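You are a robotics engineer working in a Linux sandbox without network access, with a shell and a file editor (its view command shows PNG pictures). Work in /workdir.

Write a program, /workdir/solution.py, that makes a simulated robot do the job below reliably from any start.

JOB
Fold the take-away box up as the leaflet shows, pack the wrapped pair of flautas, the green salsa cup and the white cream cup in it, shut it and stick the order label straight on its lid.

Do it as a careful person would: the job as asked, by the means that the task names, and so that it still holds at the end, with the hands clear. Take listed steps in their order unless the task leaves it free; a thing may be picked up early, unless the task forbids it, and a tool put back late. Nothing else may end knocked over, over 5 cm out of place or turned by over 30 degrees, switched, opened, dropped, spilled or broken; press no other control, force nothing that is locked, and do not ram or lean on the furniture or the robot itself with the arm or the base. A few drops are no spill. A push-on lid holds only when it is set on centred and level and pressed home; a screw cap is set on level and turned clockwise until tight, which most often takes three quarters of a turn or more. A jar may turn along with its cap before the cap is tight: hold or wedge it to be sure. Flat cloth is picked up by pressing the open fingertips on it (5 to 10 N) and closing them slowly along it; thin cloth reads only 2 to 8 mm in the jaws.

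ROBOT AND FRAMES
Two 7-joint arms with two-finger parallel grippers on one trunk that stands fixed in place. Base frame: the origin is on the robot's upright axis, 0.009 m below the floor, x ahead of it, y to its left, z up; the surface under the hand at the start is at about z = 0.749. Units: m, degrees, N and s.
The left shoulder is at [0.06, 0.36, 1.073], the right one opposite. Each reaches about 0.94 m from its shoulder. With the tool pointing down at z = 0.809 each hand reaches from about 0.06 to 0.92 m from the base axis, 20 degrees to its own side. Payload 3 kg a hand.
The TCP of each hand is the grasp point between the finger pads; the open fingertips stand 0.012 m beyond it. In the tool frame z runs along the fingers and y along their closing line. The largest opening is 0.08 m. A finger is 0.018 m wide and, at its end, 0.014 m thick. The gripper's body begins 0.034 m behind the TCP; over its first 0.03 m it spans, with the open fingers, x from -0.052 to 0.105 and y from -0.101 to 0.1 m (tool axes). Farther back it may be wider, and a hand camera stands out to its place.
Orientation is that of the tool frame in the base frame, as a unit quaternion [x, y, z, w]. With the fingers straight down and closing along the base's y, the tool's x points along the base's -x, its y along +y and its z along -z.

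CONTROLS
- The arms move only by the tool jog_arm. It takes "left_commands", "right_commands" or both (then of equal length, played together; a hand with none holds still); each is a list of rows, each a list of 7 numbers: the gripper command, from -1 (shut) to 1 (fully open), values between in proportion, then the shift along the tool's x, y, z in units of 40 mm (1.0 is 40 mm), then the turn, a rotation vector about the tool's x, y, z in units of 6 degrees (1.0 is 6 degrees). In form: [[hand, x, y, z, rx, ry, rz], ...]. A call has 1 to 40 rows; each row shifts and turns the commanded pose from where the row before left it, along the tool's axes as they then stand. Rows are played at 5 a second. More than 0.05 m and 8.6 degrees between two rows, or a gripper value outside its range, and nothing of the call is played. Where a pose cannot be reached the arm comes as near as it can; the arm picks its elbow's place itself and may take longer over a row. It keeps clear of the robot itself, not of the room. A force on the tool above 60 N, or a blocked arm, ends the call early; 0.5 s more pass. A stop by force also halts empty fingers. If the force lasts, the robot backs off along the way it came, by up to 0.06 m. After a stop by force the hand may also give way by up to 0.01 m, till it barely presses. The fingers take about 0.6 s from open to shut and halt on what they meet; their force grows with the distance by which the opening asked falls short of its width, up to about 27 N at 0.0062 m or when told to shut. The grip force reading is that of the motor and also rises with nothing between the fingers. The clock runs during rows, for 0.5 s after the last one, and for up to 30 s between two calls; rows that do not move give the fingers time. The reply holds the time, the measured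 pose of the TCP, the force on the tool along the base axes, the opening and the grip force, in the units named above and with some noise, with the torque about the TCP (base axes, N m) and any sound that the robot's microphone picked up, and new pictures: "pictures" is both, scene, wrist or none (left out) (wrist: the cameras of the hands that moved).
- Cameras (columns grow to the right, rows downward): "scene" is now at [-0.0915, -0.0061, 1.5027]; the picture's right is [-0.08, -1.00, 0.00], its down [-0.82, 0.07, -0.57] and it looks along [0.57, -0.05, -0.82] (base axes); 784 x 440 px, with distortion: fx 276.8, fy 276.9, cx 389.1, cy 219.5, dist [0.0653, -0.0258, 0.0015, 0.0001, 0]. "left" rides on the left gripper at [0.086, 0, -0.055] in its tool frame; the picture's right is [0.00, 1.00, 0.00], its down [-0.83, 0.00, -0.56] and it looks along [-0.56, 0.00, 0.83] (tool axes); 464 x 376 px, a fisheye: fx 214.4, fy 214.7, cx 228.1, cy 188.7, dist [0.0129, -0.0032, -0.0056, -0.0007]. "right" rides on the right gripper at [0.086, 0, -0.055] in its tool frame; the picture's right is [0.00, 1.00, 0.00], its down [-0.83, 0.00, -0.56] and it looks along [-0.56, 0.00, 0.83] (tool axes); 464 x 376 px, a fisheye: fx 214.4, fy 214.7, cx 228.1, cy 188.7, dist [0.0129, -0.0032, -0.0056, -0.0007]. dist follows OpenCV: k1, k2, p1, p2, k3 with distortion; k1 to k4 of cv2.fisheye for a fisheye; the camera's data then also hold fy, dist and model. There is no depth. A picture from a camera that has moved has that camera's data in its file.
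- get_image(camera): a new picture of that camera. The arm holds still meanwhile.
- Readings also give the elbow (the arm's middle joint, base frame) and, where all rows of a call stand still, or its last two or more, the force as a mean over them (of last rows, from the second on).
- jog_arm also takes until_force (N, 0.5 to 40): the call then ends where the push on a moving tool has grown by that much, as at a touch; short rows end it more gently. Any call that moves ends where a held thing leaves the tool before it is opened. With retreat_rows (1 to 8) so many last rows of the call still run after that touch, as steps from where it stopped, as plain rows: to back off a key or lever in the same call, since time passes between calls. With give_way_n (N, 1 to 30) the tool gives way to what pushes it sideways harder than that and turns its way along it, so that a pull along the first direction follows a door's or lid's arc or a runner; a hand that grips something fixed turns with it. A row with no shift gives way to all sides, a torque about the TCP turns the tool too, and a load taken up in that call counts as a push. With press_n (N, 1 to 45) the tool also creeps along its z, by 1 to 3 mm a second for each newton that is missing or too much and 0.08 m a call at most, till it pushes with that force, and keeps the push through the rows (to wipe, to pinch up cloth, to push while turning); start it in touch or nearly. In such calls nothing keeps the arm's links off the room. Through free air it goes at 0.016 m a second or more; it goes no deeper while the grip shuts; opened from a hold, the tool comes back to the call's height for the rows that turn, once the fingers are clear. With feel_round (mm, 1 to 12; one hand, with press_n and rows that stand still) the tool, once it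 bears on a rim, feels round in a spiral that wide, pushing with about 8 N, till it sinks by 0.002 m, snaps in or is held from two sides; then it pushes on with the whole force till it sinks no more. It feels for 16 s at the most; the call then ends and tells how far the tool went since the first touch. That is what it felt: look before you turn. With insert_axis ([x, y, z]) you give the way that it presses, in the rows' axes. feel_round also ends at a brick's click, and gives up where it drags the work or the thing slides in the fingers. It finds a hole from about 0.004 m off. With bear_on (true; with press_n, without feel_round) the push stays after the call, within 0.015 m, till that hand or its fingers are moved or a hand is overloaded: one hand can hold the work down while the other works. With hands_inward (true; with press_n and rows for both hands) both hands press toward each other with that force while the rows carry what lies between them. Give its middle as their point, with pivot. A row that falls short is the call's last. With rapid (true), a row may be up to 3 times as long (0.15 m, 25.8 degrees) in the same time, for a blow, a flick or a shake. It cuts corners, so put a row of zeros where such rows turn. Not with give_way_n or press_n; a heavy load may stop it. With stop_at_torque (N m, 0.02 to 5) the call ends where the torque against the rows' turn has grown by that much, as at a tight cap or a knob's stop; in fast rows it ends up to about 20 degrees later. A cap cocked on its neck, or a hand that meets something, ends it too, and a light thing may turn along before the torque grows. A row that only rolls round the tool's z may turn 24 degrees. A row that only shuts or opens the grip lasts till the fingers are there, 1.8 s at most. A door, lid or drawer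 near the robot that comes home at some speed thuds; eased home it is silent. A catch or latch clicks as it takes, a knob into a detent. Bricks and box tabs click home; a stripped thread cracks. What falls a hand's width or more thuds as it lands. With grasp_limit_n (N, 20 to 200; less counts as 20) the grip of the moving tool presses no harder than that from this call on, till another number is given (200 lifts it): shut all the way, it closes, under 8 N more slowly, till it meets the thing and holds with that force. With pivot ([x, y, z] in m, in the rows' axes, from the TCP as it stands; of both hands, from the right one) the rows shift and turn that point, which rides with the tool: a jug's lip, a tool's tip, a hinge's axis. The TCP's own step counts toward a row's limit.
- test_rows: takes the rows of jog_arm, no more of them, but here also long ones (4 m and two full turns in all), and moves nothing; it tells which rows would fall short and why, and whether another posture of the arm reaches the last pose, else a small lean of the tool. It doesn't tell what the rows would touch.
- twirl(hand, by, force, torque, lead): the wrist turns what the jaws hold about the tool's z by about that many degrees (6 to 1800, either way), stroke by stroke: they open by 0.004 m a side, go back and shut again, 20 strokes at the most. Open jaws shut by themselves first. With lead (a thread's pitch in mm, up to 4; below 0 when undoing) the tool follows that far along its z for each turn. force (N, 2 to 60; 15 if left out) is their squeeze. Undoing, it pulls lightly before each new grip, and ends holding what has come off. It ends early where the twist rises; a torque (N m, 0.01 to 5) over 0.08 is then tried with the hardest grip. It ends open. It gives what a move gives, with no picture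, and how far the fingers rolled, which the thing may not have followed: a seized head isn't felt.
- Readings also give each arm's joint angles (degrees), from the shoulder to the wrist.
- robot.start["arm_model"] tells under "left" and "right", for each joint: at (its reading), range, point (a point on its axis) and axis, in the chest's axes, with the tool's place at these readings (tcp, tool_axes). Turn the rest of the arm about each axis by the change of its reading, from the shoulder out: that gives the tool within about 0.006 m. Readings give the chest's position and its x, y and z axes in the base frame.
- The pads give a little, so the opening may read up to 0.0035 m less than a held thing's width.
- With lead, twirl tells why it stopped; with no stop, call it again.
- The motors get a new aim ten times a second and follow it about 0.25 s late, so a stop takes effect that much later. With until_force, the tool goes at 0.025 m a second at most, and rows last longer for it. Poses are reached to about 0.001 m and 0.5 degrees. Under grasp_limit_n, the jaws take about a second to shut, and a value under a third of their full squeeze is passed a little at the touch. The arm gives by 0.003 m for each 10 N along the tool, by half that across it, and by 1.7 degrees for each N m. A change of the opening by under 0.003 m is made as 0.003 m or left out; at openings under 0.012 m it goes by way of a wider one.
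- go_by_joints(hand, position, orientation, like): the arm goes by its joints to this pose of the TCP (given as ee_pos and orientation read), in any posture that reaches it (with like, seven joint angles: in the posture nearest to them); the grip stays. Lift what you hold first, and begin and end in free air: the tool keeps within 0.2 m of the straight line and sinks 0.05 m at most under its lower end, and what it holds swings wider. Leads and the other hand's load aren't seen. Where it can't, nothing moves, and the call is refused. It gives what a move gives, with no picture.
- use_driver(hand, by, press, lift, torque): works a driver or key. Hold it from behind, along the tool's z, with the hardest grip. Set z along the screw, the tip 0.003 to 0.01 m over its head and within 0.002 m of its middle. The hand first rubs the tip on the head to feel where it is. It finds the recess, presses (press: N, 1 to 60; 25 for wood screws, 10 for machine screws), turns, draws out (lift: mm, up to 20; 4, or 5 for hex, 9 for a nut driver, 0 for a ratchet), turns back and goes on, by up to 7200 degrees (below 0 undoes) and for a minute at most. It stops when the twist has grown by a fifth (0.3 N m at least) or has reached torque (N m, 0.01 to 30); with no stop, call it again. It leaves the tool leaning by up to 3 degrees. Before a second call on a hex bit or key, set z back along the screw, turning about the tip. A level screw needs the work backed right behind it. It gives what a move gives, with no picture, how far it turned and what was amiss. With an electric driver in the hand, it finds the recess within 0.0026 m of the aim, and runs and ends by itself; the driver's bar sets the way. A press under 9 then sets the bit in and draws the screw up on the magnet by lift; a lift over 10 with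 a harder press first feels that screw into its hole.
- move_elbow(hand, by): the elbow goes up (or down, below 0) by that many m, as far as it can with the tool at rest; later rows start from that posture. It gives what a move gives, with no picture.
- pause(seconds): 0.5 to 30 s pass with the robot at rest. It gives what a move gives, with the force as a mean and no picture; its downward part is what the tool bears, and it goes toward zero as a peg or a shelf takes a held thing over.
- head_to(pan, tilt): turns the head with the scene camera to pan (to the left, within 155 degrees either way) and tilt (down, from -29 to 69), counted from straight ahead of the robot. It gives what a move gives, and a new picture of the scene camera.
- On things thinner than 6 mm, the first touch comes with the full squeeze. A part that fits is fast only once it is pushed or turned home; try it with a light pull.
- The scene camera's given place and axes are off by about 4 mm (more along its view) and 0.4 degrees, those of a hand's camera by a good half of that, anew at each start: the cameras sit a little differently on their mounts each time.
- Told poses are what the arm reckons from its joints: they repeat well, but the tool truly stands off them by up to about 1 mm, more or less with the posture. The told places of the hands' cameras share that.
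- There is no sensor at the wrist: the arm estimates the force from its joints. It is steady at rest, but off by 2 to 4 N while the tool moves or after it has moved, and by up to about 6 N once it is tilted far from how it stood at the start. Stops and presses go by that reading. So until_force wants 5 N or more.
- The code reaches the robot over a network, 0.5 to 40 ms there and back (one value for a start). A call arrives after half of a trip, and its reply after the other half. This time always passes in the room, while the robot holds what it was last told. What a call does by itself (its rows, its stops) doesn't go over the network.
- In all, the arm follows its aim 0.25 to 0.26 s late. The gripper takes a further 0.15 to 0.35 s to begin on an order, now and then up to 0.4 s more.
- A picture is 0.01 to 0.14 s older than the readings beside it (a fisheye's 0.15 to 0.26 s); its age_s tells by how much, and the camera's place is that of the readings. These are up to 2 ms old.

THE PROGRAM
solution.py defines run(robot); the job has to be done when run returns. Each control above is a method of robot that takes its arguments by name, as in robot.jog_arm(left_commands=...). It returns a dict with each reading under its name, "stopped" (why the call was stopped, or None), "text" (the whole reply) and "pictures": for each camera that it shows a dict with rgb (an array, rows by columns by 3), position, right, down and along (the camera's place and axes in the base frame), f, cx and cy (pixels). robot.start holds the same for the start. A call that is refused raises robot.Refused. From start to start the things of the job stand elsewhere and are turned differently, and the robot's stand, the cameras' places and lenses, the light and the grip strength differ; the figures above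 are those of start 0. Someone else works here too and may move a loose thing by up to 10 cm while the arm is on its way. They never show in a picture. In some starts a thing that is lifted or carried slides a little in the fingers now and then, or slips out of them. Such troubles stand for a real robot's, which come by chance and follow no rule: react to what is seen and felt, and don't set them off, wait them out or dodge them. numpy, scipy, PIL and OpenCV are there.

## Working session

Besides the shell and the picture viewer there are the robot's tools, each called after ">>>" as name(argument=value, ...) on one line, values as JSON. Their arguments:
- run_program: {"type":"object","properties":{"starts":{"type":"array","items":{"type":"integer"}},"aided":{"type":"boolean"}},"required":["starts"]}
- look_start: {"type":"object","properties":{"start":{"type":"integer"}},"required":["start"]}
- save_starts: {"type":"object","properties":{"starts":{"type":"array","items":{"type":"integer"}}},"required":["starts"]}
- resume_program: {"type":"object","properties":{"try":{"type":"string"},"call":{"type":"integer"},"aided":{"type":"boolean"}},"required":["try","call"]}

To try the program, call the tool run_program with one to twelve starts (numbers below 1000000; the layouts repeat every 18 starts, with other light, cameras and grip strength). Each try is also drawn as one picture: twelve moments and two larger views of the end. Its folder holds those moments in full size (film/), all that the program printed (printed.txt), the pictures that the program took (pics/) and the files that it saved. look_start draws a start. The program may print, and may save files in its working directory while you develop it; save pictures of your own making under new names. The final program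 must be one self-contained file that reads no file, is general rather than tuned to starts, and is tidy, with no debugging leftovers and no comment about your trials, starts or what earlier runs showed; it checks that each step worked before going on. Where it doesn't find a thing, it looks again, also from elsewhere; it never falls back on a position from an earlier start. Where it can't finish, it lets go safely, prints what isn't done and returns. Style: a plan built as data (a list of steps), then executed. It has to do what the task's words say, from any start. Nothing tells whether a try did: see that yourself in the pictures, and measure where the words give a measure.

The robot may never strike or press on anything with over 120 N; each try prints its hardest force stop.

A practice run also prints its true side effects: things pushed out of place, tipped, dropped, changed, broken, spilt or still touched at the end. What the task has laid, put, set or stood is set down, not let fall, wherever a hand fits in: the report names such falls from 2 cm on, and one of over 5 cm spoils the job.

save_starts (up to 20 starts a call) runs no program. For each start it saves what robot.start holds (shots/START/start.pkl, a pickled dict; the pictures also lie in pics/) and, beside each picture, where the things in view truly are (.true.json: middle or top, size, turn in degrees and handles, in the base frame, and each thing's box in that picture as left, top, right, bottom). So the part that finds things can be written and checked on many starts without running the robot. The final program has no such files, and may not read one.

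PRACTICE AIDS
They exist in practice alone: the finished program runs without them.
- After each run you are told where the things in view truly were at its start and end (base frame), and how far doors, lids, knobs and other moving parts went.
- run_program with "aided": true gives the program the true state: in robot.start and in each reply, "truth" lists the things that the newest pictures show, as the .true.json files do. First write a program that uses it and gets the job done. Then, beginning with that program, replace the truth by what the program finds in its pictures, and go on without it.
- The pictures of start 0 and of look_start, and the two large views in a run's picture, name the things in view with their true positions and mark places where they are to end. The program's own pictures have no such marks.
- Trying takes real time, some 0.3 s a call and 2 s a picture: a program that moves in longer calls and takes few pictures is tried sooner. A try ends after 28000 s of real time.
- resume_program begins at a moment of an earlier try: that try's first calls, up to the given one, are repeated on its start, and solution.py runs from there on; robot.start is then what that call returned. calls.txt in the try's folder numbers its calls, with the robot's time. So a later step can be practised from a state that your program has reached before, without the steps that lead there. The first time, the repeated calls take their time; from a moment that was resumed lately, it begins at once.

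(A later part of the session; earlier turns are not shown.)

```bash
cd /workdir && cat src/g_job.py
```

```text
# ---------------------------------------------------------------- the work

Load = namedtuple('Load', 'grip spot')


def both(*aims):
    return {side: list(aims) for side in NAME}


def need(condition, trouble):
    if not condition:
        raise Trouble(trouble)


class Job:
    """The steps of the job. Each raises Trouble where it did not work."""

    def __init__(self, robot):
        self.robot = robot
        self.arms = Arms(robot)
        self.eyes = Eyes(robot, self.arms)
        self.gauge_views, self.edge, self.work_x = [], None, None
        self.holder = None  # the side whose hand holds the box
        self.bearing = None  # the aim with which the right hand holds the box down
        self.astride = False  # whether the left hand holds the lid
        self.load = None  # the food in the left hand
        self.cup_width = None
        self.slips = 0  # how many times the food at hand slid out of the fingers
        self.label_slip = 0, 0  # how far the held label lies ahead and is turned

    def move(self, paths, frame=None, **options):
        return self.arms.move({side: [aim.on(side) for aim in aims] for side, aims in paths.items()},
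                              frame or self.eyes.box, **options)

    def hand(self, side, frame=None):
        return lambda *aims, **options: self.move({side: aims}, frame, **options)

    def stand_by(self, side, *aims):
        """Takes a free hand through open air to where it waits or looks."""
        self.hand(side)(*aims)
        self.arms.untwist(side)

    def here(self, side):
        """The hand's aim in the box frame, written for the right hand."""
        aim, box = self.arms.aim[side], self.eyes.box
        return Aim(box.from_base(aim.at((0, 0, 0))), rz(-box.yaw) @ aim.attitude, aim.opening).on(side)

    def see_box(self, sides, *loose):
        """Measures the box with the cameras of these free hands; where that fails, again from higher up."""
        cameras = [NAME[side] for side in sides]
        try:
            return self.eyes.find_box(self.eyes.look(*cameras), *loose)
        except Trouble:
            aims = {side: self.arms.aim[side] for side in sides}
            self.arms.move({side: [aim.but((0, 0, 80))] for side, aim in aims.items()}, speed=120)
            views = self.eyes.look(*cameras, 'scene')
            return self.eyes.find_box(views, *loose)

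    def box_moved(self, sides, *loose):
        """Checks that the box still stands where it was, and follows it if not."""
        known = self.eyes.box
        if self.see_box(sides, *loose) > 6:
            return True
        self.eyes.box = known
        return False

    def search(self, side, places, height, find, what):
        """Looks down on one place after the other, till find gives something for the views and the place."""
        for place in places:
            self.arms.move({side: [looking_at(side, place, self.eyes.box.origin[2] + height)]})
            self.arms.untwist(side)
            found = find(self.eyes.look(NAME[side]), place)
            if found is not None:
                return found
        raise Trouble(f'the {what} is not to be seen')

    def holds(self, side, least, most, what):
        """Checks a grip by its width, and limits its force till the hand opens again."""
        need(least < self.arms.width(side) < most, f'the {NAME[side]} hand does not hold {what}')
        if self.arms.squeeze(side) > HOLDING_FORCE + 3:
            self.hand(side)(self.here(side), grasp_limit_n=HOLDING_FORCE)

    def pinch(self, side, aim, what):
        """Grips a single card. The jaws first set it straight, since a plain shut halts on slanted card."""
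        for openings in ((3.2,), (12, 4.2), (12, 3.2)):
            for opening in openings:
                self.hand(side)(aim.but(opening=opening), wait=4)
            self.hand(side)(aim.but(opening=0), wait=1)
            if self.arms.width(side) < 3.6:
                break
        self.holds(side, 1.5, 5, what)

    def roomy_place(self, x, left_reach, right_reach, y=-20.0):
        """The box's frame at that x, as near y as the board and the label feeder allow."""
        board, feeder = rim(self.eyes.board), rim(self.eyes.label.to_base(FEEDER))
        most = np.min(board[:, 1] - np.interp(board[:, 0] - x, *left_reach))
        least = np.max(feeder[:, 1] + np.interp(feeder[:, 0] - x, *right_reach))
        spare = np.clip((most - least) / 2, 0, 15)
        return Frame(x, min(max(y, least + spare), most - spare), self.eyes.box.origin[2], 0)

    def carry(self, side, left_reach, right_reach):
        """Takes the held box to where the next work has room. It is lifted a little, or its contents would wander."""
        hand, grip = self.hand(side), self.here(side)
        hand(grip.but((0, 0, 2.5)))
        self.eyes.box = self.roomy_place(self.work_x, left_reach, right_reach)
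        hand(grip.but((0, 0, 2.5)), speed=60)
        hand(grip)
        self.holds(side, 7, 12, 'the side wall')

    def back_off(self):
        """The hands that don't hold the box draw back along their fingers and rise."""
        clear = (self.eyes.box.origin[2] if self.eyes.box else 0) + 150
        for side in NAME:
            aim = self.arms.aim[side]
            if side != self.holder and aim.place[2] < clear:
                out = aim.but(back=50)
                self.arms.move({side: [out, out.but((0, 0, max(clear - out.place[2], 0)))]}, speed=80)

    def give_up(self):
        """Sets down what is carried, opens the hands and takes them clear."""
        if self.load:
            self.back_off()
            hand, grip = self.hand(LEFT, self.load.spot), self.load.grip
            self.hand(LEFT)(self.here(LEFT).but((0, 0, 40)), speed=100)
            hand(upright(0, 0, 180, grip), upright(0, 0, 40, grip), speed=100)
            hand(upright(0, 0, 2, grip), speed=15, until_force=6)
        self.holder = self.load = None
        self.arms.move({side: [aim.but(opening=min(self.arms.width(side) + 20, 80))] for side, aim in self.arms.aim.items()},
                       wait=4)
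        self.back_off()

    # ---- the flat blank

    def survey(self):
        """Finds the blank, the board, the label and the table's edge, and gauges the hand cameras on the blank."""
        eyes = self.eyes
        views = eyes.views_in(self.robot.start)
        for pan in (20, -20):
            if eyes.find_blank(views):
                break
            reply = self.robot.head_to(pan=pan, tilt=55)
            views += eyes.views_in(reply)
        need(eyes.box or eyes.find_blank(views), 'the flat box is not to be seen')
        scene = [view for view in views if view.camera == 'scene']
        middle = Frame(*eyes.box.to_base((60, 0, 0)), 0)
        over = {LEFT: middle.to_base((-30, 380, BOARD)), RIGHT: middle.to_base((-30, -380, FEEDER_HEIGHT))}
        board, label = eyes.find_board(scene, over[LEFT], 300), eyes.find_label(scene, over[RIGHT], 260)
        over = {LEFT: over[LEFT] if board is None else board.mean(0), RIGHT: label.origin if label else over[RIGHT]}
        self.arms.move({side: [looking_at(side, over[side], middle.origin[2] + 220)] for side in NAME})
        close = eyes.look('left', 'right')
        self.gauge_views = [view for view in views if view.camera != 'scene'] + close
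        for aim in (upright(-40, -190, 260, 80, 90), upright(20, -150, 170, 80, 170)):
            self.move(both(aim), middle)
            self.gauge_views += eyes.look('left', 'right')
        eyes.gauge(self.gauge_views, 15)

        table = eyes.box.origin[2]
        self.edge = find_table_edge(scene + self.gauge_views[4:], table) or find_table_edge(self.gauge_views, table)
        need(self.edge, "the table's edge is not to be seen")
        over[LEFT][2], over[RIGHT][2] = table + BOARD, table + FEEDER_HEIGHT
        eyes.board, eyes.label = eyes.find_board(close[:1], over[LEFT]), eyes.find_label(close[1:], over[RIGHT])
        if eyes.board is None:
            eyes.board = self.search(LEFT, round_about(over[LEFT]), 240, eyes.find_board, 'board')
        eyes.label = eyes.label or self.search(RIGHT, round_about(over[RIGHT]), 200, eyes.find_label, 'label')
        eyes.food = dict.fromkeys((FLAUTAS, SALSA, CREAM), Frame(*eyes.board.mean(0), 0))

    def slide_to_edge(self):
        """The hands, set into notches of the blank, slide it till its front wall overhangs the table."""
        def corners(*poses):
            return {side: [(in_corner(-side, *pose) if turned_right else in_gap(*pose)).but((0, 0, lift[side]))
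                           for pose in poses] for side in NAME}

        eyes, lift = self.eyes, dict.fromkeys(NAME, 0.0)
        turned_right = eyes.box.yaw < -12
        self.move(corners((130, 10)))
        self.see_box(NAME)
        for _ in range(4):
            self.move(corners((25, 10)))
            if self.see_box(NAME) < 5:
                break
            self.gauge_views = []
        self.move(corners((7, 10)), speed=60)
        need(self.move(corners((-10, 10)), speed=10, until_force=6), 'the table was not felt')
        self.move({side: [self.here(side).but((0, 0, -1.5))] for side in NAME}, wait=1)
        touch = {side: self.arms.measured(side).at((-9, 0, 0))[2] for side in NAME}
        eyes.box.origin[2] = table = np.mean(list(touch.values()))
        if self.gauge_views:
            eyes.gauge(self.gauge_views, 0.2)
        self.gauge_views, eyes.box.origin[2] = [], table
        lift = {side: touch[side] - table for side in NAME}
        self.move(corners((0.5, 10), (0.5, 1)), speed=30)

        goal = eyes.box
        for _ in range(3):
            goal = self.roomy_place(goal.origin[0] + 102 - self.edge.from_base(goal.origin)[0], FLAP_SWEEP, FLAP_SWEEP)
        goal.yaw, self.work_x = self.edge.yaw, np.clip(450, goal.origin[0] + 5, goal.origin[0] + 95)
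        way = np.linspace([*eyes.box.origin, eyes.box.yaw], [*goal.origin, goal.yaw], 11)[1:]
        self.arms.move({side: [Frame(*pose).aim(aims[0].on(side)) for pose in way]
                        for side, aims in corners((0.5, 1)).items()}, speed=50)
        eyes.box = goal
        self.move(corners((1, 6), (130, 6)), speed=100)
        self.see_box(NAME)
        miss = *goal.from_base(eyes.box.origin)[:2], eyes.box.yaw - goal.yaw
        need(np.all(np.abs(miss) < (8, 16, 4)), 'the flat box did not follow to the table edge')

    def take_front_wall(self):
        left, right = self.hand(LEFT), self.hand(RIGHT)
        clear = under_front_edge(0, 10, radius=192)
        self.move({RIGHT: [ON_BACK_WALL.but((0, -60, 100)), ON_BACK_WALL.but((0, 0, 10))],
                   LEFT: [upright(-60, -130, 110, 80, 90), clear.but((0, 0, 30))]})
        right(ON_BACK_WALL.but((0, 0, -7)), speed=30)
        left(clear, under_front_edge(0, 10), speed=40)
        left(*[under_front_edge(*pose) for pose in ((2, 16), (5, 25), (10, 35), (20, 38, 4), (30, 38, 7.5), (42, 36, 10))],
             speed=100)
        left(round_front_wall(54, 54, 80), speed=80)
        self.pinch(LEFT, round_front_wall(54, 54), 'the front wall')
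        self.holder = LEFT
        right(ON_BACK_WALL.but((0, 0, 10)), ON_BACK_WALL.but((60, -200, 160)))

    def bend_back_wall(self):
        """Tips the floor over the back crease, while the right hand keeps the blank's far end from sliding away."""
        def held(tilt, slope, up=0, share=1.0):
            return round_front_wall(tilt, slope).but((-share * nearer, 0, up))

        def pin(z, v=-62):
            return Aim((275 - nearer, v, z), rx(35) @ rz(-90), 0, (-9, 0, 0))

        left, right = self.hand(LEFT), self.hand(RIGHT)
        ahead, across = self.eyes.box.to_base((275, 37, 0))[:2] - SHOULDER[LEFT]
        nearer = np.clip(ahead - np.sqrt(max(730 ** 2 - across ** 2, 0)), 0, 125)  # keeps the wrist within reach
        self.stand_by(RIGHT, pin(130, -260))
        left(held(58, 68, 18, 0), held(67, 84, 18), held(72, 98, 5), speed=130)
        right(pin(70), pin(12), speed=180)
        right(pin(-1), speed=25)
        left(held(85, 100, 3), held(100, 108, 3), held(114, 116, 2), speed=80)
        right(pin(60), pin(130, -260), speed=180)
        left(held(124, 118, 1), held(136, 120), speed=80, wait=10)
        self.arms.move({RIGHT: [looking_at(RIGHT, self.eyes.box.to_base((60, -360, 0)), self.eyes.box.origin[2] + 200)]})
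        left(held(115, 100, 2), held(95, 81, 3), held(75, 62, 2), held(60, 54, 1), speed=130)
        # A steep floor locks on the table when it is pushed, so it is lowered before it slides back.
        left(*[held(*pose) for pose in ((48, 58, 1), (36, 64, 1), (27, 69, 2),
                                        (20, 73, 4, 0), (10, 80, 3, 0), (0, 90, 4, 0))], speed=100)
        self.eyes.box = self.roomy_place(self.work_x, FLAT_FLAP, WALL_WORK)
        self.move({LEFT: [held(0, 90, 4, 0)], RIGHT: [ASIDE]}, speed=120)
        self.holds(LEFT, 1.5, 5, 'the front wall')
        self.eyes.creases.update(front=90, back=60)
        self.see_box([RIGHT], 'back')
        need(self.eyes.creases['back'] > 45, 'the back wall does not stay up')

    def hold_front_wall(self):
        """The right hand keeps the wall up while the left one grips anew, leaning out of the way."""
        left, right, grip = self.hand(LEFT), self.hand(RIGHT), HOLDS[RIGHT][0]
        helping = round_front_wall(0, 90, 30, v=-80, out=30)
        right(helping.but(back=70))
        right(helping, speed=80)
        self.pinch(RIGHT, helping, 'the front wall')
        left(self.here(LEFT).but(opening=14), wait=2)
        left(grip.but(opening=14))
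        self.pinch(LEFT, grip.but((0, 0, 1)), 'the front wall')
        right(helping, wait=3)
        self.move({RIGHT: [helping.but(back=70), ASIDE], LEFT: [grip.but((0, 0, -1))]})
        self.arms.untwist(RIGHT)
        self.see_box([RIGHT], 'back')

    # ---- the sides

    def fold_ears(self, side):
        hand = self.hand(side)
        hand(at_ear(-88, -145, 140, 35), at_ear(-88, -135, 90, 35))
        hand(at_ear(-88, -135, 38, 35), speed=80)
        hand(at_ear(-55, -127, 38, 40), at_ear(-32, -106, 38, 40), at_ear(-28, -80, 38, 45, 0, -10), speed=100)
        hand(at_ear(-28, -135, 38, 45), at_ear(-10, -170, 45, 30, 80), at_ear(108, -165, 45, 35, 80, 0, 40), speed=150)
        hand(at_ear(108, -136, 36, 35, 80, 0, 40), speed=100)
        hand(at_ear(55, -128, 38, 40, 80, 5, 40), at_ear(36, -108, 38, 48, 80, 10, 40), speed=100)
        hand(at_ear(25, -106, 38, 52, 50, 0, 25), wait=2)
        hand(at_ear(25, -68, 33, 57, 50, 0, 25), speed=60, wait=12)
        hand(at_ear(25, -135, 38, 45, 50, 0, 25), speed=60)
        self.stand_by(side, at_ear(-10, -180, 70, 40, 80), ASIDE)
        ears = [f'{NAME[side]} front ear', f'{NAME[side]} back ear']
        self.eyes.creases.update(dict.fromkeys(ears, 75))
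        self.see_box([side], 'back', *ears)
        need(all(self.eyes.creases[ear] > 45 for ear in ears), 'an ear does not stay in')

    def raise_side(self, side):
        """The other hand tilts the box, so that this one gets round the flat side flap and bends it up."""
< truncated lines 288-515 >
... hand(upright(-30, -70, 130, 0, 90))
            hand(upright(-30, -70, 63, 0, 90), speed=25, wait=3, until_force=25)
            hand(upright(-30, -70, 130, 0, 90), speed=40)
        need(self.eyes.creases['lid'] > 80, 'the lid does not stay shut')

    # ---- the food

    def see_food(self, name, views, place, reach=190):
        """Finds a piece of food near a place, on the board or beside it."""
        eyes, table = self.eyes, self.eyes.box.origin[2]
        frame = eyes.find_food(views, name, (*place[:2], table + BOARD), reach)
        if frame and eyes.depth_on_board(frame.origin) < -15:
            frame = eyes.find_food(views, name, (*frame.origin[:2], table), 20)
        eyes.food[name] = frame or eyes.food[name]
        return frame

    def see_packed(self, name, u, v):
        """Looks for a piece of food near that place in the box. Gives its place there."""
        eyes = self.eyes
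        for aim in (upright(-10, 0, 115, 80, 90), upright(0, 0, 130, 80))[::1 if name == FLAUTAS else -1]:
            self.hand(LEFT)(aim, speed=150)
            frame = eyes.find_food(eyes.look('left'), name, eyes.box.to_base((u, v, CARD)), 50 if name == FLAUTAS else 28)
            if frame:
                return eyes.box.from_base(frame.origin)
        raise Trouble(f'no {name} to be seen in the box')

    def note_packed(self, name, u, v):
        self.see_packed(name, u, v)
        del self.eyes.food[name]
        self.slips = 0

    def grip_yaw(self, name):
        food = self.eyes.food
        if name == FLAUTAS:
            return wrap(food[name].yaw + 60, 180) - 60
        others = np.array([frame.origin for other, frame in food.items() if other != name] + [self.eyes.box.origin])

        def room(yaw):
            fingers = Frame(*food[name].origin, yaw).to_base([(0, -50, 0), (0, 50, 0)])
            return min(np.linalg.norm(fingers[:, None] - others, axis=2).min(), 65) - abs(yaw + 30) / 20

        return max(range(-120, 61, 10), key=room)

    def hover_over(self, name, opening):
        """Comes down over a piece of food, following it if it is moved. Gives the views of it where it lies."""
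        def all_food(views, place):
            return {other: self.see_food(other, views, place) for other in eyes.food}[name]

        eyes, heights, views = self.eyes, [110, 40], []
        places = [eyes.food[name].origin, eyes.box.to_base((0, 200, 0)), *round_about(eyes.board.mean(0))]
        self.search(LEFT, places, 190, all_food, name)
        for _ in range(8):
            old = eyes.food[name]
            self.hand(LEFT, Frame(*old.origin, self.grip_yaw(name)))(upright(0, 0, heights[0], opening), speed=140)
            views += eyes.look('left')
            new = self.see_food(name, views[-1:], old.origin, 130)
            need(new, f'the {name} is no longer to be seen')
            moved = np.linalg.norm(new.origin - old.origin) + abs(wrap(new.yaw - old.yaw, 180)) / 2
            views = views if moved < 5 else views[-1:]
            heights = heights[1:] if moved < (20 if heights[0] > 50 else 5) else heights
            if not heights:
                return views
        raise Trouble(f'the {name} does not lie still')

    def grip_frame(self, name):
        """A frame under a piece of food, turned as the hovering hand is."""
        return Frame(*self.eyes.food[name].origin, lean_and_yaw(self.arms.aim[LEFT].attitude, LEFT)[1])

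    def reach_round(self, spot, width):
        """Lowers the open fingers on both sides of a piece of food."""
        hand = self.hand(LEFT, spot)
        hand(upright(0, 0, 36, width + 17), speed=100, wait=1)
        need(not hand(upright(0, 0, 8, width + 17), speed=25, until_force=8), 'a finger landed on something')
        return hand

    def draw_flautas_clear(self):
        """Draws the flautas away from cups that leave a finger no room at their middle. Tells whether it did."""
        def room(along):
            return np.hypot(np.maximum(np.abs(cups[:, 0] - along) - 9, 0), np.abs(cups[:, 1]) - 48).min()

        middle = self.grip_frame(FLAUTAS)
        cups = middle.from_base([self.eyes.food[name].origin for name in (SALSA, CREAM)])
        nearest = min(cups, key=np.linalg.norm)[1]
        way = nearest - 90 * np.sign(nearest)
        if room(0) > 35 or self.eyes.depth_on_board(middle.to_base((0, way, 0))) < 20:
            return False
        along = max(range(-50, 51, 2), key=lambda along: min(room(along), 38) - abs(along) / 50)
        hand = self.reach_round(Frame(*middle.to_base((along, 0, 0)), middle.yaw), FLAUTAS_WIDTH)
        hand(upright(0, 0, 8, FLAUTAS_WIDTH + 5), wait=2)
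        hand(upright(0, -way, 8, FLAUTAS_WIDTH + 5), speed=25)
        hand(upright(0, -way, 8, FLAUTAS_WIDTH + 17), wait=2)
        hand(upright(0, -way, 80, FLAUTAS_WIDTH + 17), speed=80)
        return True

    def close_softly(self, hand, aim):
        """Closes the left hand to about the aim's opening, without a hard squeeze. Gives the opening that was asked.

        The jaws go by whole millimetres from where they stand, and shut hard on a thing if their step ends short of
        the opening asked. So the widest order that still makes them take a step is found first, in free air.
        """
        start, extra = self.arms.width(LEFT), 0.2
        for more in (0.32, 0.16, 0.08, 0.04, 0.02):
            hand(aim.but(opening=start - 6 + extra + more))
            extra += more * (self.arms.width(LEFT) < start - 5.5)
            hand(aim.but(opening=start))
        opening = start - round(start - aim.opening) + extra - 0.03
        hand(aim.but(opening=opening), wait=4)
        return opening

    def pick_flautas(self):
        """The soft flautas are gripped no tighter than it takes to feel them."""
        self.hover_over(FLAUTAS, 70)
        if self.draw_flautas_clear():
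            self.hover_over(FLAUTAS, 70)
        spot = self.grip_frame(FLAUTAS)
        hand = self.reach_round(spot, FLAUTAS_WIDTH)
        for tighter in range(7):
            grip = self.close_softly(hand, upright(0, 0, 8, FLAUTAS_WIDTH - 2.3 - min(self.slips, 2) / 2 - tighter))
            if self.arms.squeeze(LEFT) > 1.2:
                break
            hand(upright(0, 0, 8, FLAUTAS_WIDTH + 17), wait=2)
        else:
            raise Trouble('the flautas were not felt')
        self.load = Load(grip, spot)
        hand(upright(0, 0, 20, grip), speed=30)
        hand(upright(0, 0, 100, grip), speed=100)

    def pick_cup(self, name):
        """The thin cup is not squeezed: the fingers close round its narrow foot, and it hangs by its rim."""
        self.cup_width = width = self.eyes.measure_cup(self.hover_over(name, 80), self.eyes.food[name])
        spot = self.grip_frame(name)
        hand = self.reach_round(spot, width)
        hand(upright(0, 0, -10, width + 17), speed=10, until_force=6)
        spot.origin[2] = self.arms.measured(LEFT).place[2]
        grip = self.close_softly(hand, upright(0, 0, 1, width - 2.9 - min(self.slips, 2)))
        self.load = Load(grip, spot)
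        hand(upright(0, 0, 9, grip), speed=20)
        hand(upright(0, 0, 105, grip), speed=100)
        if self.eyes.find_food(self.eyes.look('left'), name, spot.origin, 15):
            hand(upright(0, 0, 36, grip), speed=100)
            hand(upright(0, 0, 36, 80), wait=3)
            self.load, self.slips = None, self.slips + 1
            raise Trouble(f'the {name} did not come along')

    def pack_flautas(self):
        """Lays the flautas midway between the side walls, since the lid's wings have to pass their ends."""
        def held(u, v, z):
            return Aim((u, v, z), rz(90) @ rx(-8), grip)

        if not self.load:
            self.pick_flautas()
        eyes, hand, grip = self.eyes, self.hand(LEFT), self.load.grip
        hand(held(-30, -170, 115), held(-20, 0, 110), speed=150)
        need(not self.box_moved([RIGHT]), 'the box has been moved')
        slip = eyes.find_held_flautas(eyes.look('left'), Frame(*eyes.box.to_base((-20, 0, 115)), eyes.box.yaw))
        if slip is None:
            self.load, self.slips = None, self.slips + 1
            raise Trouble('the flautas are not in the fingers')
        hand(held(0, slip, 72), held(0, slip, 38), speed=60)
        hand(held(0, slip, 26), speed=20)
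        self.load = None
        hand(held(0, slip, 26).but(opening=FLAUTAS_WIDTH + 8), wait=4)
        hand(held(-4, slip, 80).but(opening=FLAUTAS_WIDTH + 8), speed=80)
        self.note_packed(FLAUTAS, 0, 0)

    def push_flautas(self):
        """A finger pushes the flautas to the back wall, while the right hand holds the box down."""
        left, right = self.hand(LEFT), self.hand(RIGHT)
        self.stand_by(RIGHT, ASIDE)
        self.see_box([RIGHT])
        v = -np.clip(self.see_packed(FLAUTAS, 0, 0)[1], -20, 30)
        right(on_side_wall(130).but((0, -70, 0)), on_side_wall(80))
        right(on_side_wall(56), speed=15, until_force=8)
        right(self.here(RIGHT).but((0, 0, -2)), wait=1)
        left(upright(-90, v, 90, 80, 90), speed=120)
        left(upright(-90, v, 30, 80, 90), speed=70)
        left(upright(-90, v, 20, 80, 90), upright(-46, v, 20, 80, 90), speed=30)
        left(upright(-56, v, 20, 80, 90), upright(-56, v, 100, 80, 90), speed=80)
        self.stand_by(RIGHT, on_side_wall(90), on_side_wall(130).but((0, -70, 0)), ASIDE)
        self.see_box([RIGHT])
        need(self.see_packed(FLAUTAS, 20, 0)[0] > 24, 'the flautas leave no room for the cups')
        left(upright(-30, -200, 150, 80, 90))

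    def pack_cup(self, name, side):
        """Sets a cup down on that side of the box. The hand leans a little, so that its palm clears the wall."""
        def leaning(z, lean, opening):
            return Aim((-24, -34 * side, z), rx(-lean * side), opening)

        if not self.load:
            self.pick_cup(name)
        hand, width, grip = self.hand(LEFT), self.cup_width, self.load.grip
        hand(upright(-30, -200, 108, grip), upright(-24, -30 * side, 100, grip), speed=150)
        need(not self.box_moved([RIGHT]), 'the box has been moved')
        hand(upright(-24, -30 * side, 40, grip), speed=60)
        hand(leaning(12.5, 9, grip), speed=20, until_force=8)
        z = self.here(LEFT).place[2]
        need(z < 20, f'something is in the way of the {name}')
        self.load = None
        hand(leaning(z, 9, width + 7), wait=4)
        hand(leaning(z - 2.3, 10, width + 7), speed=20)  # the lower finger dips clear of the rim
        hand(leaning(z - 2.3, 10, width + 14), wait=2)
        hand(leaning(z, 10, width + 14).but(back=5), wait=40)  # a rim that still hangs on a finger gets time to slide off
        hand(leaning(z, 10, width + 14).but(back=28), speed=10)
        hand(self.here(LEFT).but((0, 0, 60)), speed=100)
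        self.note_packed(name, -24, 32 * side)
        hand(upright(-30, -200, 150, 80))

    def push_salsa(self):
        """The fingers push the salsa cup on to the right, to make room for the other cup."""
        hand, end = self.hand(LEFT), 61 - self.cup_width
        start = -self.see_packed(SALSA, -24, -40)[1] - 57
        hand(upright(-24, start, 100, 13), upright(-24, start, 40, 13), speed=80, wait=1)
        need(not hand(upright(-24, start, 22, 13), speed=25, until_force=8), 'there is no room beside the salsa cup')
        hand(upright(-24, end, 22, 13), speed=35)
        hand(upright(-24, end - 12, 22, 13), upright(-24, end - 12, 100, 13), speed=60)
        need(self.see_packed(SALSA, -24, -50)[1] < -44, 'the salsa cup leaves no room for the other one')
        hand(upright(-30, -200, 150, 80))

    # ---- the label

    def take_label(self):
        """Peels the label off its feeder, holds it over the lid and sees how it hangs in the fingers."""
        eyes, shown = self.eyes, round_label((-35, -60, 120))
        eyes.label = self.search(RIGHT, round_about(eyes.label.origin), FEEDER_HEIGHT + 110, eyes.find_label, 'label')
        hand, corner = self.hand(RIGHT, eyes.label), round_label((-48, -26, 0), 32, opening=40)
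        hand(Aim((-80, -50, 35), rx(30), 40), corner.but((-5, -30, 0)), speed=150)
        hand(corner, speed=50)
        hand(corner.but(opening=0), wait=6)
        hand(corner.but((52, 0, 112), opening=0), speed=40)
        self.box_moved([LEFT])
        self.move({RIGHT: [round_label((0, -240, 190), 15), shown.but((0, 0, 65))], LEFT: [OVER_LID]}, speed=120)
        self.hand(RIGHT)(shown, speed=50)
        self.hand(LEFT)(upright(75, 30, 150, 80, 170), speed=120)
        grip = Frame(*eyes.box.to_base(shown.place), eyes.box.yaw)
        hang = eyes.find_held_label(eyes.look('left'), grip)
        need(hang, 'the label is not in the fingers')
        self.label_slip = grip.from_base(hang.origin)[0], hang.yaw - grip.yaw

    def lay_label(self):
        """The label's drooping far end is set on the lid and pinned there, then the right fingers slide off it."""
        def held(u, roll, opening=0):
            return round_label((u - ahead, -59.5 - abs(turn), 110), 0, roll, opening).turned(rz(turn), (-41, -60, 0))

        def pin(z):
            return upright(47, 36, z, 36, 170)

        left, right = self.hand(LEFT), self.hand(RIGHT)
        ahead, askew = self.label_slip
        turn = -askew - 1.4  # the sagging label turns to the left as it lies down
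        right(held(-41, 0), held(-41, 6), held(-41, 12), held(-41, 18), held(-38, 18), speed=30)
        left(pin(100), speed=80)
        left(pin(72), speed=40)
        left(pin(63), speed=15, wait=3)
        right(held(-38, 18, 24), wait=4)
        right(held(-82, 18, 24), speed=20)
        right(held(-95, 10, 24).but((0, -60, 55)), ASIDE, speed=150)
        left(pin(72), speed=10)
        self.see_laid_label()

    def see_laid_label(self):
        eyes = self.eyes
        for aim in (upright(0, 20, 150, 80, 180), upright(0, 20, 150, 80, 90), upright(0, 20, 150, 80)):
            self.hand(LEFT)(aim, speed=120)
            self.see_box(NAME, 'lid')
            eyes.label = eyes.fit_label(eyes.look('left'), Frame(*eyes.box.to_base((0, -36, LID_TOP)), eyes.box.yaw))
            if eyes.label:
                return
        raise Trouble('the label is not on the lid')

    def press_label(self):
        """Dabs the label down along its middle, then along its edges."""
        eyes, hand = self.eyes, self.hand(LEFT)
        u0, v0, _ = eyes.box.from_base(eyes.label.origin)
        for opening, places in ((0, (47, 28, 9, -9, -28, -47)), (36, (-47, -28, -9, 9, 28, 47, -35))):
            hand(upright(u0 + places[0], -v0, 90, opening), speed=150)
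            for u in places:
                hand(upright(u0 + u, -v0, 76, opening), speed=80)
                hand(upright(u0 + u, -v0, 61 + u / 40, opening), speed=20, wait=1)
                hand(upright(u0 + u, -v0, 76, opening), speed=20)
        hand(upright(0, -40, 150, 80), speed=120)
        self.see_laid_label()
        need(abs(eyes.label.yaw - eyes.box.yaw) < 6, 'the label is not straight')
```

```bash
cd /workdir && sed -n 286,520p src/g_job.py
```

```text
    def raise_side(self, side):
        """The other hand tilts the box, so that this one gets round the flat side flap and bends it up."""
        def tilted(aim):
            return aim.turned(rx(-tilt), (0, edge, 0))

        hand, (_, edge, tilt) = self.hand(side), HOLDS[side]
        grip = self.here(-side)
        self.stand_by(side, ASIDE)
        self.hand(-side)(tilted(grip.on(LEFT)).on(LEFT), speed=60)
        hand(tilted(astride_side(-245, 40, 37)), tilted(astride_side(-245, -16, 37)), speed=160)
        hand(*map(tilted, (astride_side(-217, -14, 40), astride_side(-214, 0, 42),
                           round_side_flap(12, 25, 46, 50), round_side_flap(14, 30, 46))), speed=70)
        hand(tilted(round_side_flap(14, 30)), wait=2)
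        self.move({side: [round_side_flap(40, 20)], -side: [grip]}, speed=60)
        hand(round_side_flap(58, 12), round_side_flap(75, 8), round_side_flap(90, 3), speed=80, wait=6)
        hand(astride_side(-100, 100, 25), speed=35)
        hand(astride_side(-72, 96, 45), astride_side(-60, 82, 55), speed=80, wait=6)
        hand(astride_side(-150, 110, 55), *CLEAR_OF_SIDE[side], speed=150)
        outer, top = f'{NAME[side]} outer', f'{NAME[side]} top'
        self.eyes.creases.update({outer: 50, top: 35})
        self.box_moved([side], 'back', outer, top)
        need(self.eyes.creases[outer] > 25, 'the side wall does not stay up')

    def lock_first_side(self):
        """The far finger pulls the back wall upright; the side wall, pressed against its edge, keeps it so."""
        hand = self.hand(RIGHT)
        hand(at_side_wall(20, -200, 66, 39, 80), at_side_wall(20, -170, 28, 46, 80), speed=80)
        hand(at_side_wall(20, -142, 29, 52, 80, 3), at_side_wall(20, -128, 41, 59, 80, 6),
             at_side_wall(20, -103, 49, 66, 80, 11), at_side_wall(-18, -102, 50, 66, 80, 10), speed=60)
        hand(at_side_wall(-19, -91, 50, 66, 80, 4), at_side_wall(-18, -93, 50, 60, 80, -9), speed=20)
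        hand(at_side_wall(-18, -93, 50, 50, 46, -9), speed=30, ease=True, wait=1)
        hand(at_side_wall(-18, -93, 50, 45, 46, -10, 40), astride_side(-93, 50, 45), speed=40)
        self.arms.lift_elbow(RIGHT, 32)
        hand(astride_side(-93, 50, 28), astride_side(-93, 49, 12), astride_side(-93, 46, 2), speed=40)
        self.seat_tabs(RIGHT, -93.5)

    def lock_second_side(self):
        """The right hand holds the finished side till this one stands upright between the left jaws."""
        hand, other, grip = self.hand(LEFT), self.hand(RIGHT), self.here(RIGHT)
        hand(astride_side(-250, 58, 25), astride_side(-200, 58, 32), astride_side(-160, 58, 45), speed=80)
        hand(astride_side(-130, 50, 45), astride_side(-100, 50, 45), astride_side(-100, 37, 38), speed=40)
        other(grip.but(opening=36), wait=3)
        other(Aim((-20, -100, 75), rx(15), 36), ASIDE, speed=100)
        self.holder = None
        hand(astride_side(-100, 38, 20), speed=30)
        self.seat_tabs(LEFT, -100)

    def seat_tabs(self, side, v):
        """Folds the inner wall down against the outer one and presses its tabs into the floor."""
        def pads(lean, width, z=28):
            return astride_side(v + 18 * sin(lean), z, lean, width)

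        def push(aim, by):
            """The arm pushes the harder, the farther its aim lies below the hand."""
            height = self.arms.measured(side).place[2] - self.eyes.box.origin[2]
            hand(aim.but((0, 0, height - by - aim.place[2])), speed=25, wait=2)

        hand, locked = self.hand(side), self.arms.clicks + 2
        tight, loose = pads(-3.5, 10, 12).but(opening=8), pads(-2, 12).but(opening=13)
        hand(astride_side(v, 36, 3, 42), pads(0, 29, 25), speed=25, ease=True)
        for _ in range(3):
            # The tabs catch on the floor; the hand's turn back toward upright lifts them over it.
            hand(pads(-4, 28, 27), pads(-8, 27), pads(-8, 17), speed=15, ease=True, wait=1)
            hand(pads(-8, 13).but(opening=8), wait=3)
            hand(*[pads(*pose).but(opening=8) for pose in ((-6.5, 12), (-5, 11), (-3.5, 10))], wait=3)
            if self.arms.width(side) > 10.5:
                hand(*[pads(lean, 10).but(opening=8) for lean in (-1, 2, 5, 5, 1, -3.5)], wait=2)
            if self.arms.width(side) < 11:
                hand(tight, speed=15, wait=1)
                push(tight, 13)
                # A second push, with a looser pinch, seats the tabs. The fingers open only under a light load.
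                light = 5 if self.arms.clicks < locked else 0
                for aim, by in ((tight, light), (loose, light), (loose, 9), (loose, 0)):
                    push(aim, by)
            hand(pads(0, 24, 25), speed=30, ease=True, wait=1)
            if self.arms.clicks >= locked:
                break
        need(self.arms.clicks >= locked, f'the {NAME[side]} tabs did not click in')
        self.eyes.creases.update({f'{NAME[side]} {part}': 90 for part in ('front ear', 'back ear', 'outer', 'top', 'inner')},
                                 back=89)

    def change_hands(self):
        left, right, grip = self.hand(LEFT), self.hand(RIGHT), HOLDS[LEFT][0]
        along = self.here(RIGHT).place[0] - grip.place[0]
        right(grip.but((along, 0, 0), opening=20), grip.but(opening=20), speed=60)
        right(grip, wait=3)
        self.holds(RIGHT, 7, 12, 'the side wall')
        self.holder, free = RIGHT, self.here(LEFT).but(opening=50)
        left(free, wait=2)
        left(free.but(back=70), free.but((0, -50, 20), back=70))
        self.eyes.box = self.roomy_place(self.work_x, OVER_BOARD, WALL_GRIP)
        right(grip, speed=60)
        self.holds(RIGHT, 7, 12, 'the side wall')

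    def turn_left_arm(self):
        """Brings the free arm into the posture in which it reaches in from the side."""
        self.arms.lift_elbow(LEFT, 90)
        self.arms.settle_arm(LEFT, self.eyes.box.aim(at_ear(-88, -145, 140, 35).on(LEFT)), [10, 0, 8, 155, 90, 30, 15])
        self.see_box([LEFT], 'lid')

    # ---- the lid

    def clamp(self, side):
        hand, grip = self.hand(side), round_side_wall(28)
        self.see_box(NAME, 'lid')
        hand(grip.but((0, -70, 100)), grip.but((0, 0, 60)))
        need(not self.box_moved(NAME), 'the box has been moved')
        hand(grip, speed=60)
        hand(grip.but(opening=0), wait=3)
        self.holds(side, 7, 12, 'the side wall')
        self.holder = side

    def unclamp(self, side):
        hand, free = self.hand(side), self.here(side).but(opening=26)
        self.holder = None
        hand(free, wait=3)
        need(self.arms.width(side) > 20, f'the {NAME[side]} hand does not open')
        hand(free.but((-3, 0, 60)), speed=120)
        self.stand_by(side, ASIDE)

    def fold_wing(self, side):
        hand = self.hand(side)
        hand(at_wing(40, -190, 140), at_wing(88, -160), speed=200)
        hand(at_wing(86, -127), speed=80)
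        hand(*[at_wing(*spot) for spot in ((55, -123), (40, -109), (27, -90), (18, -75), (23, -61), (26, -57))],
             speed=50, wait=32)
        hand(at_wing(15, -80), at_wing(15, -150, 115), speed=100)
        self.stand_by(side, ASIDE)
        self.eyes.creases[f'{NAME[side]} wing'] = 82
        self.see_box([side], 'lid', f'{NAME[side]} wing')
        need(self.eyes.creases[f'{NAME[side]} wing'] > 65, 'the wing does not stay in')

    def fold_tuck(self):
        """Bends the tuck flap while it swings the lid back, out of the way of the packing hand."""
        hand, lid = self.hand(LEFT), self.eyes.creases['lid'] - 1
        hand(round_tuck(lid, 0, 50).but((0, -160, 50)), round_tuck(lid, 0, 50).but(back=50))
        hand(round_tuck(lid, 0, 50), speed=80)
        self.pinch(LEFT, round_tuck(lid, 0), 'the tuck flap')
        hand(*[round_tuck(*pose) for pose in ((-15, 15), (-30, 35), (-45, 55), (-60, 75), (-75, 95), (-90, 112), (-102, 125))],
             speed=70, wait=14)
        hand(round_tuck(-88, 108), round_tuck(-74, 90), round_tuck(-60, 72), speed=80)
        hand(round_tuck(-60, 72, 30), wait=3)
        hand(round_tuck(-60, 72, 30).but(back=50), speed=100)
        self.stand_by(LEFT, BESIDE_LID)
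        self.eyes.creases.update(lid=-59, tuck=70)
        self.see_box([LEFT], 'lid', 'tuck')
        need(self.eyes.creases['lid'] < -45 and self.eyes.creases['tuck'] > 45, 'the lid does not stay back')

    def raise_lid(self):
        hand, start = self.hand(LEFT), self.eyes.creases['lid'] - 10
        hand(upright(60, -200, 230, 60, 20), behind_lid(start).but((12, 0, 120)))
        hand(behind_lid(start).but((12, 0, 0)), speed=100)
        hand(*map(behind_lid, np.linspace(start, 0, 6)), speed=80, wait=10)
        hand(behind_lid(-15), behind_lid(-30), behind_lid(-45), behind_lid(-45).but((0, 0, 80)), speed=120)
        self.stand_by(LEFT, BESIDE_LID)
        self.eyes.creases['lid'] = -24
        self.see_box([LEFT], 'lid', 'tuck')
        need(self.eyes.creases['lid'] > -40, 'the lid does not stay up')

    def lower_lid(self):
        """Sets the fingers astride the lid's front crease and leads the wings in. A held wall would catch them."""
        hand, lid, tuck = self.hand(LEFT), self.eyes.creases['lid'], self.eyes.creases['tuck']
        above = on_tuck(lid, tuck, 51, 62, 13.5).but((14, 0, 16))
        hand(above.but((0, 0, 30)))
        hand(above, on_tuck(lid + 3, 90, 51, 62, 13.5), on_tuck(lid + 8, 112, 51, 62, 13.5), speed=60)
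        hand(on_tuck(-8, 114, 39, 55), astride_lid_crease(-3, 112, 24, 39), speed=40, ease=True, wait=2)
        hand(astride_lid_crease(-3, 112, 34), speed=40, ease=True)
        self.unclamp(RIGHT)
        jammed = hand(*[astride_lid_crease(*pose) for pose in LOWERING], speed=25, ease=True, until_force=40)
        need(not jammed, 'the wings do not go in')
        self.eyes.creases.update({'lid': 42, 'tuck': 106, 'back': 90, 'left wing': 88, 'right wing': 88})
        self.astride = True

    def hold_down(self):
        """The right hand presses on the top of the side wall, out of the lid's way."""
        hand = self.hand(RIGHT)
        self.stand_by(RIGHT, ASIDE)
        self.see_box([RIGHT], 'lid', 'tuck')
        hand(on_wall_top(130, 70), on_wall_top(80))
        need(hand(on_wall_top(58), speed=15, until_force=8), 'the right hand misses the wall')
        hand(self.here(RIGHT).but((0, 0, -2.5)), wait=1)
        self.holder, self.bearing = RIGHT, self.arms.measured(RIGHT).but((0, -1, -5))

    def see_lid(self):
        """Tells the angles of the lid and the tuck flap."""
        here = self.here(LEFT)
        self.stand_by(LEFT, here.but((0, 0, BESIDE_LID.place[2] - here.place[2])), BESIDE_LID)
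        self.eyes.find_lid(self.eyes.look('left', 'right'))
        return self.eyes.creases['lid'], self.eyes.creases['tuck']

    def tuck_in(self, lid):
        """The hand, astride the lid's front crease, keeps the tuck flap bent till it is inside the front wall."""
        hand = self.hand(LEFT)
        way = [astride_lid_crease(*pose) for pose in LOWERING + BENDING if pose[0] >= min(lid, 50)]
        need(not hand(*way, speed=25, ease=True, wait=1, until_force=30), 'the lid does not go down')
        jammed = hand(*[astride_lid_crease(*pose) for pose in TUCKING], speed=25, ease=True, until_force=20)
        need(not jammed and self.arms.force(LEFT)[2] < 19, 'the tuck flap does not go in')
        hand(astride_lid_crease(74, 109, 66, 26), on_lid(76, 66, -3, 80), speed=25, ease=True)

    def shut_lid(self):
        hand, astride, self.astride = self.hand(LEFT), self.astride, False
        lid, tuck = LOWERING[-1][:2] if astride else self.see_lid()
        self.arms.move({RIGHT: [self.bearing]}, wait=1)
        if astride:
            self.tuck_in(lid)
        elif lid < 60:
            start = astride_lid_crease(lid, tuck, 30)
            hand(start.but(back=70), start.but(back=20), speed=150)
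            hand(start, astride_lid_crease(lid + 4, 100, 50), speed=35, ease=True)
            self.tuck_in(lid + 9)
        else:
            hand(*[on_lid(lid, 66, -3, 80).but((0, 0, up)) for up in (70, 15)], speed=150)
        jammed = hand(*[on_lid(lid, 65, lean, 80) for lid, lean in ((81, 4), (85, 14), (91, 24))],
                      speed=25, wait=2, until_force=30)
        hand(on_lid(91, 65, 24, 80).but((0, 0, 40)), speed=40)
        need(not jammed, 'the lid does not go down')
        need(self.see_lid()[0] > 80, 'the lid springs open')
        self.eyes.creases.update({'lid': 90, 'tuck': 90, 'left wing': 90, 'right wing': 90})
        self.holder = None
        self.stand_by(RIGHT, on_wall_top(90, 6), on_wall_top(130, 70), ASIDE)

    def check_lid(self):
        """Presses the lid home again if it stands open."""
        hand = self.hand(LEFT)
        for _ in range(3):
            self.stand_by(LEFT, OVER_LID)
            self.see_box(NAME, 'lid')
            if self.eyes.creases['lid'] > 87:
                return
            hand(upright(-30, -70, 130, 0, 90))
            hand(upright(-30, -70, 63, 0, 90), speed=25, wait=3, until_force=25)
            hand(upright(-30, -70, 130, 0, 90), speed=40)
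        need(self.eyes.creases['lid'] > 80, 'the lid does not stay shut')

    # ---- the food
```

View /workdir/runs/179_start142/film.png

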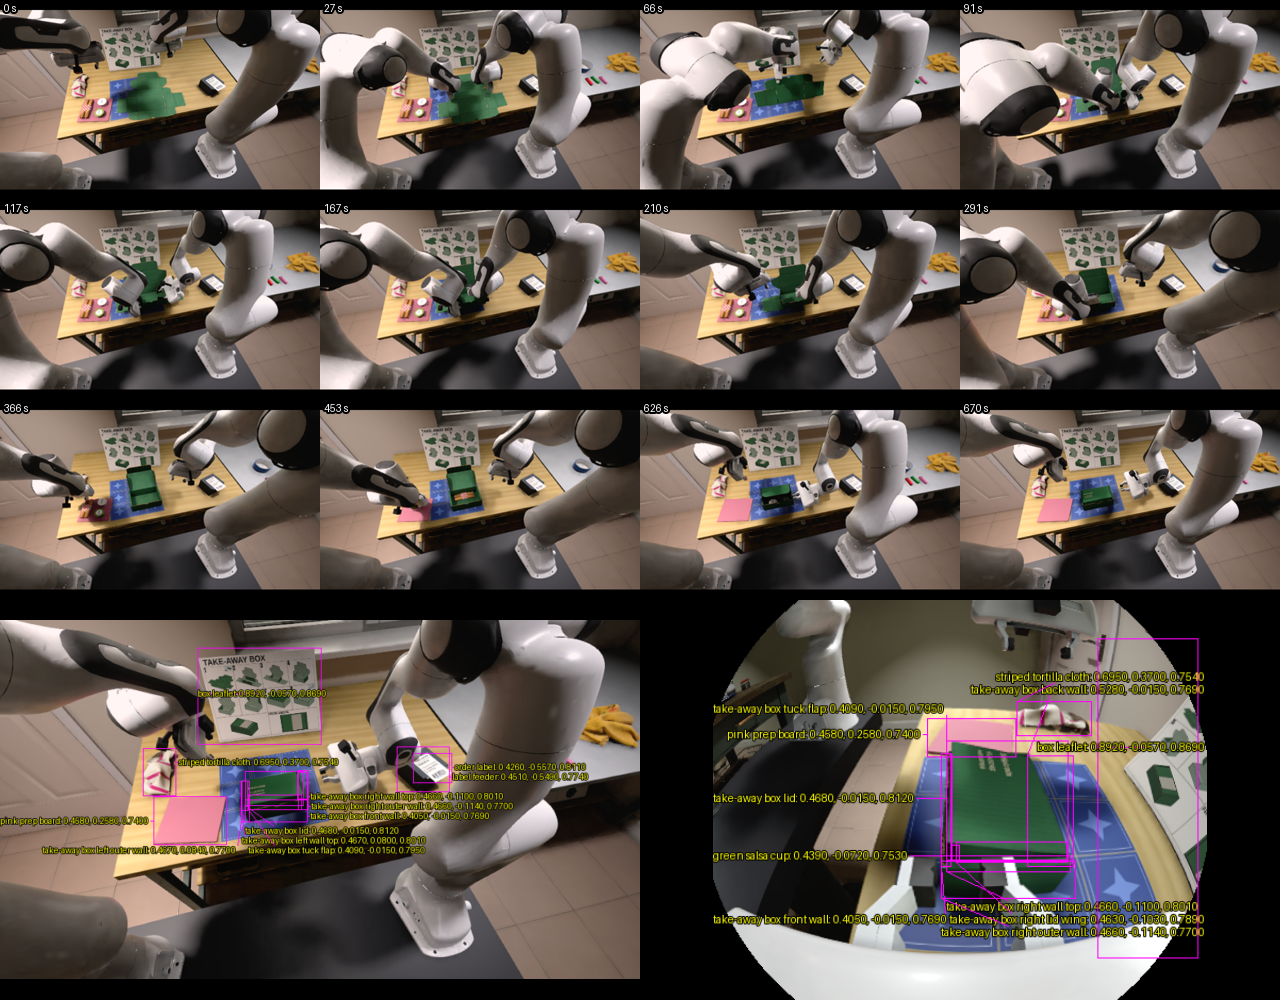

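```bash
cd /workdir && sed -n 375,447p runs/179_start142/calls.txt | cut -c1-230
```

```text
375 555.9 s get_image
376 557.9 s jog_arm
377 559.0 s pause
378 559.0 s get_image
379 559.0 s get_image
380 560.6 s jog_arm
381 562.5 s jog_arm
382 564.0 s jog_arm
383 565.5 s jog_arm
384 567.0 s jog_arm
385 569.2 s jog_arm
386 570.9 s jog_arm
387 575.6 s jog_arm
388 578.1 s jog_arm
389 581.0 s jog_arm
390 582.0 s pause
391 582.1 s get_image
392 584.5 s jog_arm
393 587.0 s jog_arm
394 589.1 s jog_arm
395 590.0 s jog_arm
396 592.1 s jog_arm
397 593.2 s jog_arm
398 595.0 s jog_arm
399 596.7 s go_by_joints
400 600.5 s jog_arm
401 601.2 s jog_arm
402 602.2 s pause
403 602.2 s get_image
404 606.0 s jog_arm
405 608.1 s jog_arm
406 609.0 s jog_arm
407 609.9 s jog_arm
408 612.0 s jog_arm
409 613.5 s jog_arm
410 615.0 s jog_arm
411 616.9 s jog_arm
412 619.2 s jog_arm
413 621.4 s jog_arm
414 622.4 s pause
415 622.4 s get_image
416 622.4 s get_image
417 626.2 s jog_arm
418 627.2 s pause
419 627.3 s get_image
420 627.3 s get_image
421 629.0 s jog_arm
422 631.5 s jog_arm
423 633.5 s jog_arm
424 635.8 s jog_arm
425 637.4 s jog_arm
426 639.0 s jog_arm
427 640.9 s jog_arm
428 642.4 s jog_arm
429 644.5 s jog_arm
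430 645.8 s go_by_joints
431 646.8 s pause
432 646.8 s get_image
433 646.8 s get_image
434 648.6 s jog_arm
435 649.6 s pause
436 649.6 s get_image
437 649.6 s get_image
438 651.4 s jog_arm
439 654.6 s jog_arm
440 657.2 s jog_arm
441 659.4 s jog_arm
442 662.3 s jog_arm
443 663.3 s pause
444 663.3 s get_image
445 663.3 s get_image
446 667.3 s jog_arm
447 669.6 s jog_arm
```

```bash
cd /workdir && ls runs/179_start142/pics | grep png | tr '\n' ' ' && python - <<'E'
from PIL import Image
names=['360_left','378_left','382_left','416_left','419_left','420_right','450_right','462_left','463_right','480_left','481_right','494_right']
ims=[Image.open(f'runs/179_start142/pics/{n}.png') for n in names]
W,H=ims[0].size
o=Image.new('RGB',(W*4,H*3))
for i,m in enumerate(ims): o.paste(m,((i%4)*W,(i//4)*H))
o.save('tmp/v142.png')
E
```

```text
000_left.png 000_right.png 000_scene.png 003_left.png 004_right.png 008_left.png 009_right.png 012_left.png 013_right.png 017_left.png 018_right.png 021_left.png 022_right.png 032_left.png 033_right.png 063_right.png 078_right.png 093_right.png 108_right.png 139_left.png 153_left.png 166_left.png 191_left.png 192_right.png 195_left.png 196_right.png 211_right.png 216_left.png 217_right.png 220_left.png 221_right.png 236_left.png 251_left.png 258_left.png 262_left.png 265_left.png 285_right.png 287_left.png 294_left.png 297_right.png 300_left.png 311_right.png 314_left.png 319_left.png 322_left.png 325_left.png 344_left.png 347_right.png 360_left.png 364_left.png 371_left.png 375_left.png 378_left.png 382_left.png 400_left.png 403_right.png 416_left.png 419_left.png 420_right.png 423_left.png 424_right.png 437_left.png 450_right.png 462_left.png 463_right.png 467_left.png 468_right.png 480_left.png 481_right.png 484_left.png 485_right.png 493_left.png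 494_right.png 
```

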